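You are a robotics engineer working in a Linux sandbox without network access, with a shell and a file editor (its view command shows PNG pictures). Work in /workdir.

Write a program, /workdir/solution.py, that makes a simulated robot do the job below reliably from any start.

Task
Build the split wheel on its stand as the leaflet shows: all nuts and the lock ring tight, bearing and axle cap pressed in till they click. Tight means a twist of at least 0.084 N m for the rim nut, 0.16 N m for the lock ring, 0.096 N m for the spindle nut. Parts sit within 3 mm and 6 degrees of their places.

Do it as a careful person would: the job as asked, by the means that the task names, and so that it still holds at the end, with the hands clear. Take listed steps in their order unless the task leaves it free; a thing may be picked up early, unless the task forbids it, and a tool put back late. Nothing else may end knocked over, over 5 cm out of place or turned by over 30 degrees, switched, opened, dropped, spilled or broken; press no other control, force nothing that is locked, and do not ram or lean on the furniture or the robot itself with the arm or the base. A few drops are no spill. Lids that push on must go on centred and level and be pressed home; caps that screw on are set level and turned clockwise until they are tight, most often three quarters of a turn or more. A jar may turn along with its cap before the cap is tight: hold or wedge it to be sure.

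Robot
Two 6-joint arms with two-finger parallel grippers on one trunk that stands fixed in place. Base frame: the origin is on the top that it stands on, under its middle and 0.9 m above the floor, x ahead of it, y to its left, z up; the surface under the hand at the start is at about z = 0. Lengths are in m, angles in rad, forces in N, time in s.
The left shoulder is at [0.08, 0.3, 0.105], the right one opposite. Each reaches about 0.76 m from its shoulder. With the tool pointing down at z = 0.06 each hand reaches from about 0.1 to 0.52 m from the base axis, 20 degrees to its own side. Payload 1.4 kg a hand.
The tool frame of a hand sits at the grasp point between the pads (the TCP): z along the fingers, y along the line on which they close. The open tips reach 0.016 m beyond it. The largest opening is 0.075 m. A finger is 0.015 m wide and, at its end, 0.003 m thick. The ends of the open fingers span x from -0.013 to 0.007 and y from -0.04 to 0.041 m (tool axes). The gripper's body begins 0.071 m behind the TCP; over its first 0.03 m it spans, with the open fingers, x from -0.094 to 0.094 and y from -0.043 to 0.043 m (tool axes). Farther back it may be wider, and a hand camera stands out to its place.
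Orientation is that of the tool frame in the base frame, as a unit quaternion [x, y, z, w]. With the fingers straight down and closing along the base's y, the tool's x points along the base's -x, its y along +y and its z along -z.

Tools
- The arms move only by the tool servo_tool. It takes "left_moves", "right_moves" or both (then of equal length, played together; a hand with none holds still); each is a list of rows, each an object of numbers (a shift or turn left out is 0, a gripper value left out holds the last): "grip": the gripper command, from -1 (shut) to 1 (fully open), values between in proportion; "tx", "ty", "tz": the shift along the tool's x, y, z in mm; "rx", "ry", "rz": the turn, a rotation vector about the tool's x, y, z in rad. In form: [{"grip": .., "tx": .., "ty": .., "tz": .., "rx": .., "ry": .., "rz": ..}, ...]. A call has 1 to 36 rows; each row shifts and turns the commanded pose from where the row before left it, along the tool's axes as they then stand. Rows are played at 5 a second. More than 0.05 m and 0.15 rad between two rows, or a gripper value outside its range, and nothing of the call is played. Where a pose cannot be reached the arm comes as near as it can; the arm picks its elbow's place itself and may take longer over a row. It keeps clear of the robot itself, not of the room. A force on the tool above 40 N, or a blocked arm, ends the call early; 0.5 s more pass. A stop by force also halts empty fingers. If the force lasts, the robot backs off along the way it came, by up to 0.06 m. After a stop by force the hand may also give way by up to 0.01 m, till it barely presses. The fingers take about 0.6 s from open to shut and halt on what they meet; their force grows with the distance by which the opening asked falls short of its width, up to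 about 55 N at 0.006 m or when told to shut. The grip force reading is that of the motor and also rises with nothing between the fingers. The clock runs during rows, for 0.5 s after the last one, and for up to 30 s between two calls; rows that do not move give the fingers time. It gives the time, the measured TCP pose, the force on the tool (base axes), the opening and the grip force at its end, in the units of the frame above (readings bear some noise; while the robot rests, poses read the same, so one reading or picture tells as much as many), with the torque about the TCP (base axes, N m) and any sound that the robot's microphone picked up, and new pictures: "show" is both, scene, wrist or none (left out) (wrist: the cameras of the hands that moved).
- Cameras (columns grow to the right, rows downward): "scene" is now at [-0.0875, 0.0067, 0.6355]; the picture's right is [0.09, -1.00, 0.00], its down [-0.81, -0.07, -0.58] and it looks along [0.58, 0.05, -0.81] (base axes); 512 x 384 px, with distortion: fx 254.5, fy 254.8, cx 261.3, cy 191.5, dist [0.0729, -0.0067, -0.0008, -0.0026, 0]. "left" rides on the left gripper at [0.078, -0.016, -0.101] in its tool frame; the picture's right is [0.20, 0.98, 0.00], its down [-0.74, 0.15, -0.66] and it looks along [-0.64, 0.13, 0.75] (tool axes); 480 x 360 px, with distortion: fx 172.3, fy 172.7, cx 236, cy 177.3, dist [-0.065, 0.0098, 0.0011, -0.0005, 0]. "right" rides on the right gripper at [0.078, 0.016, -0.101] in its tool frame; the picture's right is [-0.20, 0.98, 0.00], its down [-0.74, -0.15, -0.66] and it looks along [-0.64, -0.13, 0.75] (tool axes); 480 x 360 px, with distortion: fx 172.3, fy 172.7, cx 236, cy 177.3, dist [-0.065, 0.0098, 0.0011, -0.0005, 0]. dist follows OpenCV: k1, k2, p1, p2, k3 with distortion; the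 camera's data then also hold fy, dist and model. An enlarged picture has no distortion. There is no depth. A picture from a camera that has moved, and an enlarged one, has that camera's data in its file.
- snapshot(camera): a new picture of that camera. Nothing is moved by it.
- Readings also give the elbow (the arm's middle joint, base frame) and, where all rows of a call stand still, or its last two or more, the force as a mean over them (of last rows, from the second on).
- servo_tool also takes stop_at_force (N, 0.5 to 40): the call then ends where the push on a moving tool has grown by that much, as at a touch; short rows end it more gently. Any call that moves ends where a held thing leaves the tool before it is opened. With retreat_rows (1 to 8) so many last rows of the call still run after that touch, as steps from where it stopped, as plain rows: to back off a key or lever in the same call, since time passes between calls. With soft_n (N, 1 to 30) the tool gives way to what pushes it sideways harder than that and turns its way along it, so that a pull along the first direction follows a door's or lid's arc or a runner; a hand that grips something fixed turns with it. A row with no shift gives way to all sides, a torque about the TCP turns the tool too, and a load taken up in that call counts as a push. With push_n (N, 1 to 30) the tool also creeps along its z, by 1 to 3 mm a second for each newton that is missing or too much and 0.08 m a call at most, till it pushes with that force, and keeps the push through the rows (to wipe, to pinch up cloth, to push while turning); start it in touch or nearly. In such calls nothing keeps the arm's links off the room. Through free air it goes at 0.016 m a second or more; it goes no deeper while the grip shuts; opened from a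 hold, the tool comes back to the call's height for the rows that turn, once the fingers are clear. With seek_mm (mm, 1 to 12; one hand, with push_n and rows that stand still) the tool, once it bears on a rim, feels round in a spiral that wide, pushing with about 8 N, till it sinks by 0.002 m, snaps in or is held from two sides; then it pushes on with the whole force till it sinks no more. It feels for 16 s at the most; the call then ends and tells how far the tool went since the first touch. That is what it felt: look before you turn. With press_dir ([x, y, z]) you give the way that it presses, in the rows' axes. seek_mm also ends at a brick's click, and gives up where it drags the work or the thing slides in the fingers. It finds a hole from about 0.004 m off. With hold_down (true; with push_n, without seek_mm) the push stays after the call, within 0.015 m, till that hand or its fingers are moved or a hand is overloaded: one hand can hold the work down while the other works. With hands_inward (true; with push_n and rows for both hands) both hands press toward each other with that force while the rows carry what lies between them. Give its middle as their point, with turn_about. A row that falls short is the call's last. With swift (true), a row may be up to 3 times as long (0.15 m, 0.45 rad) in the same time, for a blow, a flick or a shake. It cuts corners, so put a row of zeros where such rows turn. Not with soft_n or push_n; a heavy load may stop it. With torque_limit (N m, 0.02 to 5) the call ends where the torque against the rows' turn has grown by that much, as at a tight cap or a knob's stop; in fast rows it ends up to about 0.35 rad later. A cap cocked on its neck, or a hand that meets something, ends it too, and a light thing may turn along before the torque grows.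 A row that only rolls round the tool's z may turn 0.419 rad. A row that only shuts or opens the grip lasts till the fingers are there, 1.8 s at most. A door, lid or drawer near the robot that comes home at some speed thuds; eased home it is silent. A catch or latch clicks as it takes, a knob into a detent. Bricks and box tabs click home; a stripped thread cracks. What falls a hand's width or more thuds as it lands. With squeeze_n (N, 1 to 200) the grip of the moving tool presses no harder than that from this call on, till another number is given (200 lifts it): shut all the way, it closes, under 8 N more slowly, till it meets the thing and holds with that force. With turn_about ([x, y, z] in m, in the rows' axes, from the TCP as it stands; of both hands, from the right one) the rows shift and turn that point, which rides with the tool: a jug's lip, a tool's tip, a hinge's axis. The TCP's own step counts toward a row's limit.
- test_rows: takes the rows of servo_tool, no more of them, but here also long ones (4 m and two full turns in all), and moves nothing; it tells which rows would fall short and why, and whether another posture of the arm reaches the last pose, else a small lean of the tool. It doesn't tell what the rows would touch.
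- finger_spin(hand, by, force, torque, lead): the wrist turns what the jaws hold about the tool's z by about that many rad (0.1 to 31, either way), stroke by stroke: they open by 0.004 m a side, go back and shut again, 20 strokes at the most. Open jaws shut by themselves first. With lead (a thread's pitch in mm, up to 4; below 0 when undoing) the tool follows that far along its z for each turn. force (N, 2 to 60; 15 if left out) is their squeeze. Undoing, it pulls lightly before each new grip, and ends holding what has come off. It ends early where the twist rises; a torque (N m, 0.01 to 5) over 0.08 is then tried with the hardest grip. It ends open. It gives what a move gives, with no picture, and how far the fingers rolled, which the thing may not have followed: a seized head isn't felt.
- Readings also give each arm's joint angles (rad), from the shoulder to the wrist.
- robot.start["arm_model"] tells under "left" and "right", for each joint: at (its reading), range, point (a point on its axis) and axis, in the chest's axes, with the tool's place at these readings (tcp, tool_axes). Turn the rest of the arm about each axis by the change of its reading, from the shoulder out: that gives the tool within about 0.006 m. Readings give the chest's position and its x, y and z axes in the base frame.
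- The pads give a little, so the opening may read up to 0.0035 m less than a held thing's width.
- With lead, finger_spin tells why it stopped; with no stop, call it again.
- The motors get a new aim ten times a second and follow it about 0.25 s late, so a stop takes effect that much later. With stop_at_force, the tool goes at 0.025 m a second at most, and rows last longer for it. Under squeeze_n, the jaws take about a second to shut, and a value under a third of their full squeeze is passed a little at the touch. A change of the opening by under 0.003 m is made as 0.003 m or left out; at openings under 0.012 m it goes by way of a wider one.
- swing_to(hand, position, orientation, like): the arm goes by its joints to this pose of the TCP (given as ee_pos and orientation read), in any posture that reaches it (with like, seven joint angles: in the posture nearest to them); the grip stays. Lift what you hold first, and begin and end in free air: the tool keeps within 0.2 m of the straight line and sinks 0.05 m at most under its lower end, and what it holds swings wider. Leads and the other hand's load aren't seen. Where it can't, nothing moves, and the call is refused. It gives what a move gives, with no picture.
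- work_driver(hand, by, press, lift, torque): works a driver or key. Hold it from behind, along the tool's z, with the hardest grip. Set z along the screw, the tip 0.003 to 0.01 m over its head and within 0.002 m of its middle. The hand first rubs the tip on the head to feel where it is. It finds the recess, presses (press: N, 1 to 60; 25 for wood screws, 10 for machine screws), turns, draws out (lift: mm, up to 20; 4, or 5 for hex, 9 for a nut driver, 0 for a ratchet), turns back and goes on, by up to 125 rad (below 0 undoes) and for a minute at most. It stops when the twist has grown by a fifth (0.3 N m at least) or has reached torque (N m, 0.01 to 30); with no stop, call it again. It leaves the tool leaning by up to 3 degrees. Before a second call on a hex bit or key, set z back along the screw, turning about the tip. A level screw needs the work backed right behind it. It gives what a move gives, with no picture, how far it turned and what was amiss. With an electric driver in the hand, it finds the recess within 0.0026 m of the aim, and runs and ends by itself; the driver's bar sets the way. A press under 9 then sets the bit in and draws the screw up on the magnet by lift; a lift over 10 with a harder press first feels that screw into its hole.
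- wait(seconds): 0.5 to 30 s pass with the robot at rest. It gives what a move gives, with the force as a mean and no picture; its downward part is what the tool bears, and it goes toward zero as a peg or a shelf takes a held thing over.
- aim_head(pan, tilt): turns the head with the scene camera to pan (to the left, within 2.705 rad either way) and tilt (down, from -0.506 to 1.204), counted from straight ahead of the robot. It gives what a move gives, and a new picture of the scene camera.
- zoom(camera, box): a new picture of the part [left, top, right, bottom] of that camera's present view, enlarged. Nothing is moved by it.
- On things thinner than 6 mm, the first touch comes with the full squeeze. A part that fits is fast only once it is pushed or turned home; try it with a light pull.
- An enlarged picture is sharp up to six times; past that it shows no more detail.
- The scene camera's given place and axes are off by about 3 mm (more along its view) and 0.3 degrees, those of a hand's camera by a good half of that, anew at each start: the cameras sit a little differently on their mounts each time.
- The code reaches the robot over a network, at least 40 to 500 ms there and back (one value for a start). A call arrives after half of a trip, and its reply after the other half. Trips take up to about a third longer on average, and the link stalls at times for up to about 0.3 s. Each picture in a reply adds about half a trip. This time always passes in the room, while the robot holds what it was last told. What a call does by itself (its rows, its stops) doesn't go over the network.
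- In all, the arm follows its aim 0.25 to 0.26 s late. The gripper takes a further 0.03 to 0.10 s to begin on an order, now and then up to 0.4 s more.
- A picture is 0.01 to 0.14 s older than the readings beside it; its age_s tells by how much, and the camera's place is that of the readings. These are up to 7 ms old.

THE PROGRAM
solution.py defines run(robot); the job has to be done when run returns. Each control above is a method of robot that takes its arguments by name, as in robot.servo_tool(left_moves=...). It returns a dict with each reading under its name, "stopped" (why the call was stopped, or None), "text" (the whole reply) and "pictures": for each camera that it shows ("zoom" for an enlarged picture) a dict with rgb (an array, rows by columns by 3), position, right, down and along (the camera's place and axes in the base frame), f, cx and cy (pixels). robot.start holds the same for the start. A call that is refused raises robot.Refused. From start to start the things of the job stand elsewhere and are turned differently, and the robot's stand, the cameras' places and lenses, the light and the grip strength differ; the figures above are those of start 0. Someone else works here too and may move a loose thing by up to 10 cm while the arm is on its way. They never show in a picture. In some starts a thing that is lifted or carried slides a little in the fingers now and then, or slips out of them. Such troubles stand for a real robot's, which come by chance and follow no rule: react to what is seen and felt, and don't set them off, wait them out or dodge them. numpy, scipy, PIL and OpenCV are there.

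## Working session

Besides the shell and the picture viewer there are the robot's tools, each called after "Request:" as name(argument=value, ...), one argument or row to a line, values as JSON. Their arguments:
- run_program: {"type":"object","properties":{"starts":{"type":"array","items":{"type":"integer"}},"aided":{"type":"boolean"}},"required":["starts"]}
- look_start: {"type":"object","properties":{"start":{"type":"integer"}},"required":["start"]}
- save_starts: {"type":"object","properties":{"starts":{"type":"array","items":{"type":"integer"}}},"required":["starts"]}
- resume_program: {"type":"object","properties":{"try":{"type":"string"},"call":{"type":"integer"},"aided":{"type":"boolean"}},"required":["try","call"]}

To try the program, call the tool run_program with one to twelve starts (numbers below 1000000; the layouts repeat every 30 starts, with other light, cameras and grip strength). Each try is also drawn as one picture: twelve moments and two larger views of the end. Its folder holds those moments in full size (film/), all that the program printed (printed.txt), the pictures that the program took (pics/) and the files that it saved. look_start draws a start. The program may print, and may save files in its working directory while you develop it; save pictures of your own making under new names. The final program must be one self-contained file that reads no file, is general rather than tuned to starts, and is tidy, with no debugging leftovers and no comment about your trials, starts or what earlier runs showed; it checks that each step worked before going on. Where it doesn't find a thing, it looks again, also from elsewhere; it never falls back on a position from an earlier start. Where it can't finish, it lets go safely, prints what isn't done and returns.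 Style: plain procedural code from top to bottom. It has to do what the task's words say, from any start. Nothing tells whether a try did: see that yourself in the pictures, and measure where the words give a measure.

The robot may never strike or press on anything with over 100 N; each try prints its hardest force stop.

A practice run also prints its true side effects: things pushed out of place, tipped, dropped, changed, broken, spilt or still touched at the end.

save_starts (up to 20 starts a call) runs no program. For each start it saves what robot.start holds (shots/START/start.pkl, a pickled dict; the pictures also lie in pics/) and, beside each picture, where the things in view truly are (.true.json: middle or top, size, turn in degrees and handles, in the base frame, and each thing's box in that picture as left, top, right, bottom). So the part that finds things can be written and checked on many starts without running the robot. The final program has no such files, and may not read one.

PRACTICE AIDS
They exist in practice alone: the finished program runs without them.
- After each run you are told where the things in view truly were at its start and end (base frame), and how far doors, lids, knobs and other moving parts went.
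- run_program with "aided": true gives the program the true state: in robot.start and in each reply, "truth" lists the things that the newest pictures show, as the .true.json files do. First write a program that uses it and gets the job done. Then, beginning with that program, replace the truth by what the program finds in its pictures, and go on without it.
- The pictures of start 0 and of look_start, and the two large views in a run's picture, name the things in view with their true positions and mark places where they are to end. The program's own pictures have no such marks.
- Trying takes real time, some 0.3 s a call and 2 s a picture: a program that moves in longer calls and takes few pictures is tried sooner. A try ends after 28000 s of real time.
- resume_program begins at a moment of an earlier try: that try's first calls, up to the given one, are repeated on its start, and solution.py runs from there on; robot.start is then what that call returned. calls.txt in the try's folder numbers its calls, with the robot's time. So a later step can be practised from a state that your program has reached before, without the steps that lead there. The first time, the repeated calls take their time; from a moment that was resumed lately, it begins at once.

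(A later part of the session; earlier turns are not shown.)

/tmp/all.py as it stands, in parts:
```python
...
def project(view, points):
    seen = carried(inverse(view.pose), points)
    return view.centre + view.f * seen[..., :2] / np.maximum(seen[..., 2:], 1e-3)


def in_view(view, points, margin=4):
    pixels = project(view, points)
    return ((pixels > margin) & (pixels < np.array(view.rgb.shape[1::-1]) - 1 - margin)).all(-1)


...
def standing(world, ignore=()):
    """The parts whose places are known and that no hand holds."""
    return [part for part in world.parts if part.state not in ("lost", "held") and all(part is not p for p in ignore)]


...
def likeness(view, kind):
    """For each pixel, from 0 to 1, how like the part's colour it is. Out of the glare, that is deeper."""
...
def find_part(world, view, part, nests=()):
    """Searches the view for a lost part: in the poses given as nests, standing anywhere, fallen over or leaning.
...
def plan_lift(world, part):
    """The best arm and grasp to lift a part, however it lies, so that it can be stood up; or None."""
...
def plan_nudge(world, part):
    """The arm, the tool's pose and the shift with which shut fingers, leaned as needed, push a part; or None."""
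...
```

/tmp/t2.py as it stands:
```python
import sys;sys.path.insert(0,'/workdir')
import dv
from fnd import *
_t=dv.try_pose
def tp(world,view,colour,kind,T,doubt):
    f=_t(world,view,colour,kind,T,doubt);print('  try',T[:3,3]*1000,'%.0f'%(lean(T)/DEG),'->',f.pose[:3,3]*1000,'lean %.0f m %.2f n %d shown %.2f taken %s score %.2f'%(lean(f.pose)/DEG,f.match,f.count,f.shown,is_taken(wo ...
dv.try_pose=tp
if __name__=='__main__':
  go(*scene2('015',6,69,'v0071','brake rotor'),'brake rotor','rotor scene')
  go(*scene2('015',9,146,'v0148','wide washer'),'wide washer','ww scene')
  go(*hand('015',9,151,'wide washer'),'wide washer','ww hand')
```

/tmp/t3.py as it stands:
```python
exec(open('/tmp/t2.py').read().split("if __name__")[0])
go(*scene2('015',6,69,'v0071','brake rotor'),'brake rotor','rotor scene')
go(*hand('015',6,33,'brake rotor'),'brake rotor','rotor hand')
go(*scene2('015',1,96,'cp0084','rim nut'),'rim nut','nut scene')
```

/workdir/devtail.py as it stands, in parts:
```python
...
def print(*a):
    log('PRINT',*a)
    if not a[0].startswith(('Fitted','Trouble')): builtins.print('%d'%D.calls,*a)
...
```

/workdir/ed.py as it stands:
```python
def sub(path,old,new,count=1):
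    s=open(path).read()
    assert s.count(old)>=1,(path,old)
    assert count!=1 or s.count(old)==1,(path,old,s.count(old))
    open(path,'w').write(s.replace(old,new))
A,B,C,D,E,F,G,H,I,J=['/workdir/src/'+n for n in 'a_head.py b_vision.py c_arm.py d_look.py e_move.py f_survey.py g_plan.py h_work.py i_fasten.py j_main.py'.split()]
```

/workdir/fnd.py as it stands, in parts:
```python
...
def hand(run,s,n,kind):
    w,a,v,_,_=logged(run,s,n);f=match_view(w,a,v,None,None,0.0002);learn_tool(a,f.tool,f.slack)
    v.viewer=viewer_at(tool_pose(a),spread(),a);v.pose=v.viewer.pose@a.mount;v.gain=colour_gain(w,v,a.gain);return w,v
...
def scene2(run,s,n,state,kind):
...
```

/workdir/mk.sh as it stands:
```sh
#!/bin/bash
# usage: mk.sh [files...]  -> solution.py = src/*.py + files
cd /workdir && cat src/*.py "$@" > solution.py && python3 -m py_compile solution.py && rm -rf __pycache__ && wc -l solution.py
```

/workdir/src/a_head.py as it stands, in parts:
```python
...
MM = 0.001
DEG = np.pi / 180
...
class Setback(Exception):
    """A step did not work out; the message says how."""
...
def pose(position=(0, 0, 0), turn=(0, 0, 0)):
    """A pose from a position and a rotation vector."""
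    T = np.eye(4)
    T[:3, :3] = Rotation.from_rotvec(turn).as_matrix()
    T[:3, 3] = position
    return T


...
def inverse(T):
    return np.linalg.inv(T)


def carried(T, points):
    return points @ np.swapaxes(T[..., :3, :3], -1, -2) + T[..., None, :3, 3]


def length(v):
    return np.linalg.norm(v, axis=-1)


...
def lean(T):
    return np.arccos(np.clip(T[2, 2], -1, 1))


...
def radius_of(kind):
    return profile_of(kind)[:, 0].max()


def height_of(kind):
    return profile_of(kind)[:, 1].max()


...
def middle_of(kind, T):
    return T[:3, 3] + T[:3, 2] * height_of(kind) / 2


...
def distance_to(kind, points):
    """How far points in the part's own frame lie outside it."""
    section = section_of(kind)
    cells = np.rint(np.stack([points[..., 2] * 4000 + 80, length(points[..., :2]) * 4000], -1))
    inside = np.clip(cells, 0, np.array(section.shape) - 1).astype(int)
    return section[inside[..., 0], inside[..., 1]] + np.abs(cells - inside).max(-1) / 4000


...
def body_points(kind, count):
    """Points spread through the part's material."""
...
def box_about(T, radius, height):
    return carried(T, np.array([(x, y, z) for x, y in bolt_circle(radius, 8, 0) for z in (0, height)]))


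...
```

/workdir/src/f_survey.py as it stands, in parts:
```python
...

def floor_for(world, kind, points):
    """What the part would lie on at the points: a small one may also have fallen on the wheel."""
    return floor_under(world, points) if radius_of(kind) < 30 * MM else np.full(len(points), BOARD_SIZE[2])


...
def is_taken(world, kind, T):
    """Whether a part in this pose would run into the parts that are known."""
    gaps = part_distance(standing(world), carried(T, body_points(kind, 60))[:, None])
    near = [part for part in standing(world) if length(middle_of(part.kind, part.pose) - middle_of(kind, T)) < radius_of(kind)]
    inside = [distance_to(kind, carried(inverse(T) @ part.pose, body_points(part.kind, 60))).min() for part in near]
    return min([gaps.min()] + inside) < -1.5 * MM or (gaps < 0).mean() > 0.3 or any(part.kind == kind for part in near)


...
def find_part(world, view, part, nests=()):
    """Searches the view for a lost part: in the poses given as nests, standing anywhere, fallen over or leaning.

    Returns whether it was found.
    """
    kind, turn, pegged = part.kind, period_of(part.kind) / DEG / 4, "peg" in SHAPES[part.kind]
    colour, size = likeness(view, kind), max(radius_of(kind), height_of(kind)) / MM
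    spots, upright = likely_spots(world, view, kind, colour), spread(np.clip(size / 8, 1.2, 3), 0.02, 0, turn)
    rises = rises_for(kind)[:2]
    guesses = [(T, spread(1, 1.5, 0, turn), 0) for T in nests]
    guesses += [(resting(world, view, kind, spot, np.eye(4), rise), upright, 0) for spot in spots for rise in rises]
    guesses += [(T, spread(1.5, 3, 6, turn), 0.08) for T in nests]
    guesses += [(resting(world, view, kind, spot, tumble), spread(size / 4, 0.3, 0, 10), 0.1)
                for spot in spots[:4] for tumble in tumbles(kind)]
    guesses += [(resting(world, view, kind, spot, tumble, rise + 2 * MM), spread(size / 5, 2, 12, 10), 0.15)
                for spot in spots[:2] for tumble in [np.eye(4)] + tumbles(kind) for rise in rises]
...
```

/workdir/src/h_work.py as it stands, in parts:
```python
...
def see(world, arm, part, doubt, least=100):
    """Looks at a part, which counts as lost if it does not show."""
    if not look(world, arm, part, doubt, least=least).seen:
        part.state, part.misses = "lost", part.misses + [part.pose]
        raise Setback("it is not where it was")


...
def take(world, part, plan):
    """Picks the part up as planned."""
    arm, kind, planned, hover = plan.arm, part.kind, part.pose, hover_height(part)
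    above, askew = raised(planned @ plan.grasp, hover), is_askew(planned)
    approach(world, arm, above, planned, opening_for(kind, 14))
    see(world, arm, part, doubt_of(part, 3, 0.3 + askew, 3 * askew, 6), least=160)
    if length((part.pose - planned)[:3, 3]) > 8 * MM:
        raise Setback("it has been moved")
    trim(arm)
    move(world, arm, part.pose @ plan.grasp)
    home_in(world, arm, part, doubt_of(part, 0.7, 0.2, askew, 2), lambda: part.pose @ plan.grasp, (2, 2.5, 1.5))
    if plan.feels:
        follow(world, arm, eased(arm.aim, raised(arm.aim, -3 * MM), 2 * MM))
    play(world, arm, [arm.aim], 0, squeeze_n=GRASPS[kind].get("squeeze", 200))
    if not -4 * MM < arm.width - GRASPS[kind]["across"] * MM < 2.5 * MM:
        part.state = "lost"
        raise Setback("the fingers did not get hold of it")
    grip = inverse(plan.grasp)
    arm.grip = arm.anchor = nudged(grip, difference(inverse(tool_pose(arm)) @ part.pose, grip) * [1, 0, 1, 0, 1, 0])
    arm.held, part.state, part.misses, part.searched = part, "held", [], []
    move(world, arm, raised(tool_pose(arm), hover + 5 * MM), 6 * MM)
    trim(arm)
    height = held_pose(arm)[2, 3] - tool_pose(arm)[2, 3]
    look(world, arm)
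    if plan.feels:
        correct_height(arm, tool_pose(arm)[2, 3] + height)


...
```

```bash
cd /workdir; export OMP_NUM_THREADS=1 OPENBLAS_NUM_THREADS=1; cat > /tmp/e3.py <<'E'
exec(open('/workdir/ed.py').read())
sub(F,'''    near = [part for part in standing(world) if length(middle_of(part.kind, part.pose) - middle_of(kind, T)) < radius_of(kind)]
    inside = [distance_to(kind, carried(inverse(T) @ part.pose, body_points(part.kind, 60))).min() for part in near]
    return min([gaps.min()] + inside) < -1.5 * MM or (gaps < 0).mean() > 0.3 or any(part.kind == kind for part in near)
''','''    twin = any(part.kind == kind and length((part.pose - T)[:3, 3]) < radius_of(kind) for part in standing(world))
    return twin or gaps.min() < -1.5 * MM or (gaps < 0).mean() > 0.3
''')
sub(F,'''def floor_for(world, kind, points):''','''def without_known(world, view, colour):
    """The likeness with the small parts that are known blotted out, so that none is taken for another."""
    for part in standing(world):
        corners = box_about(part.pose, radius_of(part.kind) + 1.5 * MM, height_of(part.kind))
        if part.state == "loose" and radius_of(part.kind) < 15 * MM and in_view(view, corners).any():
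            cv2.fillConvexPoly(colour, cv2.convexHull(np.int32(project(view, corners))), 0)
    return colour


def floor_for(world, kind, points):''')
sub(F,'''    colour, size = likeness(view, kind), max(radius_of(kind), height_of(kind)) / MM
''','''    colour, size = without_known(world, view, likeness(view, kind)), max(radius_of(kind), height_of(kind)) / MM
''')
E
python3 /tmp/e3.py; cat >> /tmp/t3.py <<'E'
go(*scene2('015',0,141,'cp0129','hub bearing'),'hub bearing','bearing scene')
go(*hand('015',0,146,'hub bearing'),'hub bearing','bearing hand')
E
python3 /tmp/t3.py | cut -c1-150 | awk '/scene|hand/ || ($NF>0.35)'; cat srv.py; python3 srv.py 015 2>&1 | tail -30
```

```text
  try [ 259.1  -256.94   21.  ] 0 -> [ 261.71 -260.74   21.76] lean 11 m 0.83 n 284 shown 0.99 taken False score 0.83
rotor scene (array([ 261.71, -260.74,   21.76]), np.float64(11.356161848616456)) 1.3s
rotor hand False 0.8s
  try [366.   5.   9.] 0 -> [365.97   6.39   9.  ] lean 0 m 0.50 n 20 shown 0.42 taken False score 0.46
  try [361.67  -3.67   9.  ] 0 -> [361.48  -2.86   9.  ] lean 0 m 0.66 n 41 shown 0.85 taken False score 0.42
  try [360.56   2.49  15.5 ] 90 -> [357.64   3.82  15.47] lean 90 m 0.59 n 22 shown 0.46 taken False score 0.50
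  try [362.39   0.66  15.5 ] 90 -> [360.78   1.9   15.48] lean 90 m 0.68 n 28 shown 0.58 taken False score 0.59
  try [364.89  -0.01  15.5 ] 90 -> [366.16  -0.1   15.51] lean 90 m 0.66 n 32 shown 0.67 taken False score 0.66
  try [395.06 117.27  69.46] 90 -> [398.1  119.32  69.5 ] lean 90 m 0.72 n 40 shown 0.83 taken False score 0.37
  try [368.88   2.82  15.5 ] 90 -> [361.73   2.    15.42] lean 90 m 0.54 n 28 shown 0.58 taken False score 0.50
  try [364.52   4.99  11.  ] 0 -> [364.2    6.11  10.77] lean 7 m 0.80 n 20 shown 0.42 taken False score 0.71
  try [359.09   2.48  17.5 ] 90 -> [359.08   3.34  17.51] lean 93 m 0.45 n 22 shown 0.46 taken False score 0.43
  try [360.92   0.65  17.5 ] 90 -> [360.42   1.81  17.12] lean 90 m 0.61 n 28 shown 0.58 taken False score 0.58
  try [366.16  -0.1   15.51] 90 -> [366.3    0.05  15.91] lean 91 m 0.66 n 32 shown 0.67 taken False score 0.66
nut scene (array([366.16,  -0.1 ,  15.51]), np.float64(89.99999999999999)) 3.7s
  try [347.97 112.32  72.5 ] 90 -> [343.08 118.27  72.48] lean 90 m 0.82 n 56 shown 0.64 taken False score 0.43
  try [ 202.17 -236.21   22.  ] 90 -> [ 197.44 -243.11   22.  ] lean 90 m 0.51 n 41 shown 0.46 taken False score 0.37
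bearing scene False 4.0s
bearing hand False 4.7s
"""offline survey on logged scene tiles of a run: errors against the known layout"""
from dv import *
from multiprocessing import Pool
def one(f):
    b,pics=pickle.load(open(f,'rb'));w=empty_world();t=time.time()
    v=overview(pics,pics[0]['position']);v.viewer,v.gain=viewer_at(v.pose,spread()),1.0
    assert find_board(w,v);v.gain=colour_gain(w,v,1.0);w.leaflet,bb=find_leaflet(w,v);w.boxes=[w.board,w.leaflet,bb]
    miss=[p.kind for p in list(w.parts) if not find_part(w,v,p)]
    T=pose((.314,.054,.0045))@inverse(w.board.pose);e=[]
    for p in w.parts:
        if p.state!='lost' and 'peg' not in p.kind: e.append((min(length((T@p.pose)[:3,3]-t[1:]) for t in TRUE if t[0]==p.kind)*1000,p.kind,lean(p.pose)/DEG))
    return '%s miss %s worst %.1f %s lean %.0f %.0fs'%(f[5:18],miss,*max(e)[:2],max(x[2] for x in e),time.time()-t)
if __name__=='__main__':
    with Pool() as P: print('\n'.join(P.map(one,sorted(glob.glob('runs/%s_start*/s0013.pkl'%sys.argv[1])))))
015_start0/s0 miss [] worst 0.5 hub bearing lean 0 12s
015_start1/s0 miss [] worst 0.6 disc spacer lean 0 11s
015_start10/s miss [] worst 0.5 wide washer lean 0 14s
015_start11/s miss [] worst 0.3 wide washer lean 0 13s
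015_start2/s0 miss [] worst 0.8 wide washer lean 0 13s
015_start3/s0 miss [] worst 1.1 wide washer lean 0 10s
015_start4/s0 miss [] worst 0.5 wide washer lean 0 11s
015_start5/s0 miss [] worst 0.4 axle cap lean 0 10s
015_start6/s0 miss [] worst 0.4 axle cap lean 0 11s
015_start7/s0 miss [] worst 0.5 disc spacer lean 0 12s
015_start8/s0 miss [] worst 0.5 spindle nut lean 0 13s
015_start9/s0 miss [] worst 0.5 wide washer lean 0 12s
```

```bash
cd /workdir; export OMP_NUM_THREADS=1 OPENBLAS_NUM_THREADS=1; cat > /tmp/t4.py <<'E'
import sys;sys.path.insert(0,'/workdir')
from fnd import *
def test(s,n,kind):
    w,v=hand('015',s,n,kind);p=[p for p in w.parts if p.kind==kind and p.state=='lost'][0]
    print(s,n,find_part(w,v,p),p.pose[:3,3]*1000,lean(p.pose)/DEG)
    gap=lambda o:length((o.pose-p.pose)[:2,3])-radius_of(o.kind)-radius_of(p.kind)
    for o in [None]+sorted([o for o in standing(w,[p]) if o.state=='loose' and gap(o)<.04],key=gap):
        if o:
            pl=plan_lift(w,o);print('  neighbour',o.kind,o.pose[:3,3]*1000,pl and (pl.arm.name,pl.cost))
            if not pl: continue
            o.state='lost'
        a=plan_lift(w,p);b=None if a else plan_nudge(w,p);print('   lift',a and (a.arm.name,a.cost),'nudge',b and (b.arm.name,b.shift*1000))
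        if a or b: break
test(1,101,'rim nut');test(3,143,'rim washer');test(8,95,'rim nut')
E
python3 /tmp/t4.py; cat mock.py | head -40
```

```text
1 101 True [365.46   7.31   9.  ] 1.2074182697257333e-06
   lift None nudge None
  neighbour rim nut [360.   -15.99   9.  ] ('left', np.float64(2.334147445241057))
   lift None nudge None
  neighbour rim nut [402.12 -16.13   9.  ] ('left', np.float64(9.10719358293116))
   lift None nudge ('left', array([ 20.78, -12.  ,   0.  ]))
3 143 True [ 482.03 -299.42    1.29] 13.750791575831123
   lift None nudge None
8 95 False [414.41   0.28  15.5 ] 89.99999999999999
   lift None nudge None
"""offline smoke test: ideal arm, logged survey, no hand vision. usage: mock.py START [code]"""
import sys,os,pickle,time
import numpy as np
src=open('/workdir/solution.py').read()
G={'__name__':'sol'};exec(compile(src,'/workdir/solution.py','exec'),G);globals().update({k:v for k,v in G.items() if not k.startswith('__') and k!='print'})
S=int(sys.argv[1]);os.makedirs('/tmp/mock%d'%S,exist_ok=True);os.chdir('/tmp/mock%d'%S);open('log.txt','w').close()
start=pickle.load(open('/workdir/shots/%d/start.pkl'%S,'rb'))
lens,tiles,_=pickle.load(open('/workdir/runs/010_start%d/survey.pkl'%(S%12),'rb'))
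M=Thing(near=None,turned=0.0,world=None)
class Robot:
    Refused=RuntimeError
    def __init__(s):
        s.start=start;s.arms={n:make_arm(start,n) for n in('left','right')};s.t=0;s.state=dict(start)
    def reply(s,text='',stopped=None,**k): return dict(s.state,time=s.t,stopped=stopped,text=text,**k)
    def servo_tool(s,**k):
        text='';stopped=None
        for n,a in s.arms.items():
            rows=k.get(n+'_moves')
            if not rows: continue
            assert 1<=len(rows)<=36
            twist=0
            for r in rows:
                t=np.array([r.get(x,0) for x in('tx','ty','tz')])*MM;w=np.array([r.get(x,0) for x in('rx','ry','rz')]);m=3 if k.get('swift') else 1
                assert np.linalg.norm(t)<=0.05*m and np.linalg.norm(w)<=0.15*m,(t,w)
                a.aim=a.aim@pose(t,w)
                if 'grip' in r: a.width=(r['grip']+1)/2*OPENING
                if a.width==0 and M.near and M.near.state=='placed' and 'nut' in M.near.kind+'nut'*('lock' in M.near.kind):
                    M.near.mock=getattr(M.near,'mock',0)+w[2]
                    lim={'rim nut':36,'spindle nut':38.5,'lock ring':22}[M.near.kind]
                    if M.near.mock>lim: twist=(M.near.mock-lim)*2
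                    if 'torque_limit' in k and twist>k['torque_limit']: stopped='torque';break
            q,room=joints_for(a,a.aim)
            if room[0]<-0.005: G['log']('MOCK out of reach',room,a.aim[:3,3])
            s.t+=0.8+0.2*len(rows);q7=np.zeros(7);q7[JOINTS]=q[0]
            w=a.width
            if w==0 and M.near: w=(GRASPS[M.near.kind]['across']-1.5)*MM
            if M.near and M.near.state=='placed' and M.near.kind in('hub bearing','axle cap') and a.aim[2,3]<M.near.pose[2,3]+height_of(M.near.kind)+7*MM: text='heard: snap'
            s.state.update({n+'_ee_pos':a.aim[:3,3].tolist(),n+'_orientation':Rotation.from_matrix(a.aim[:3,:3]).as_quat().tolist(),n+'_joint angles':q7.tolist(),n+'_grip_width':w,n+'_torque':[0,0,twist]})
        return s.reply(text,stopped)
    def aim_head(s,**k): s.tiles=iter(tiles*2);return s.reply(pictures=dict(scene=lens))
```

```bash
cd /workdir; export OMP_NUM_THREADS=1 OPENBLAS_NUM_THREADS=1; for d in runs/015_start{0,1,6,9} runs/014_start{5,11} runs/013_start1; do echo $d $(du -sm $d | cut -f1)MB jpg $(ls $d/v*.jpg | wc -l) pkl $(ls $d/v*.pkl | wc -l) sjpg $(ls $d/s*.jpg | wc -l) spkl $(ls $d/s*.pkl | wc -l) cp $(ls $d/cp* | wc -l) looks $(grep -c ' look m' $d/log.txt); done; ls -la runs/015_start0 | sed -n '4,12p;28,34p'; ls runs/014_start11/s*; python3 - <<'E'
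exec(open('/workdir/ed.py').read())
sub(J,'''    part.state = "lost"
    raise Setback("it can't be reached")''','''    part.state, part.misses = "lost", part.misses + [part.pose]
    raise Setback("it can't be reached")''')
E
./mk.sh devtail.py; (time python3 mock.py 3) 2>&1 | tail -8; grep -c RESULT /tmp/mock3/log.txt; grep 'Trouble\|MOCK\|CRASH' /tmp/mock3/log.txt | head
```

```text
runs/015_start0 42MB jpg 52 pkl 52 sjpg 11 spkl 1 cp 6 looks 52
runs/015_start1 43MB jpg 53 pkl 53 sjpg 12 spkl 1 cp 5 looks 53
runs/015_start6 44MB jpg 58 pkl 58 sjpg 5 spkl 1 cp 3 looks 58
runs/015_start9 40MB jpg 50 pkl 50 sjpg 9 spkl 1 cp 4 looks 50
runs/014_start5 98MB jpg 146 pkl 146 sjpg 6 spkl 1 cp 10 looks 146
runs/014_start11 78MB jpg 115 pkl 115 sjpg 3 spkl 1 cp 7 looks 115
runs/013_start1 126MB jpg 159 pkl 159 sjpg 5 spkl 5 cp 11 looks 159
-rw-r--r--  1 agent agent    5175 Jan  1  1970 calls.txt
-rw-r--r--  1 agent agent   67612 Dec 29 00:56 cp0018.pkl
-rw-r--r--  1 agent agent   68167 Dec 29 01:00 cp0036.pkl
-rw-r--r--  1 agent agent   68167 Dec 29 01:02 cp0050.pkl
-rw-r--r--  1 agent agent   68173 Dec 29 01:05 cp0071.pkl
-rw-r--r--  1 agent agent   84835 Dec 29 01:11 cp0129.pkl
-rw-r--r--  1 agent agent   84835 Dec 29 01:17 cp0204.pkl
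-rw-r--r--  1 agent agent 1525135 Jan  1  1970 film.png
-rw-r--r--  1 agent agent   44345 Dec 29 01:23 log.txt
-rw-r--r--  1 agent agent  567342 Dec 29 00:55 v0016.pkl
-rw-r--r--  1 agent agent   34906 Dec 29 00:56 v0018.jpg
-rw-r--r--  1 agent agent  583671 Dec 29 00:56 v0018.pkl
-rw-r--r--  1 agent agent   31372 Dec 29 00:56 v0020.jpg
-rw-r--r--  1 agent agent  583671 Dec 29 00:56 v0020.pkl
-rw-r--r--  1 agent agent   28666 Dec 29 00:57 v0022.jpg
-rw-r--r--  1 agent agent  583996 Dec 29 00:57 v0022.pkl
runs/014_start11/s0013.jpg
runs/014_start11/s0013.pkl
runs/014_start11/s0245.jpg
runs/014_start11/s0275.jpg
runs/014_start11/solution.py
2338 solution.py
end 595 1208.5999999999947
sim time 1208.5999999999947 cpu 91.86000752449036

real	1m32.267s
user	1m33.732s
sys	0m0.316s
20
```

```bash
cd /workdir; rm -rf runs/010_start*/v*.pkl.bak
```

```text
(no output)
```

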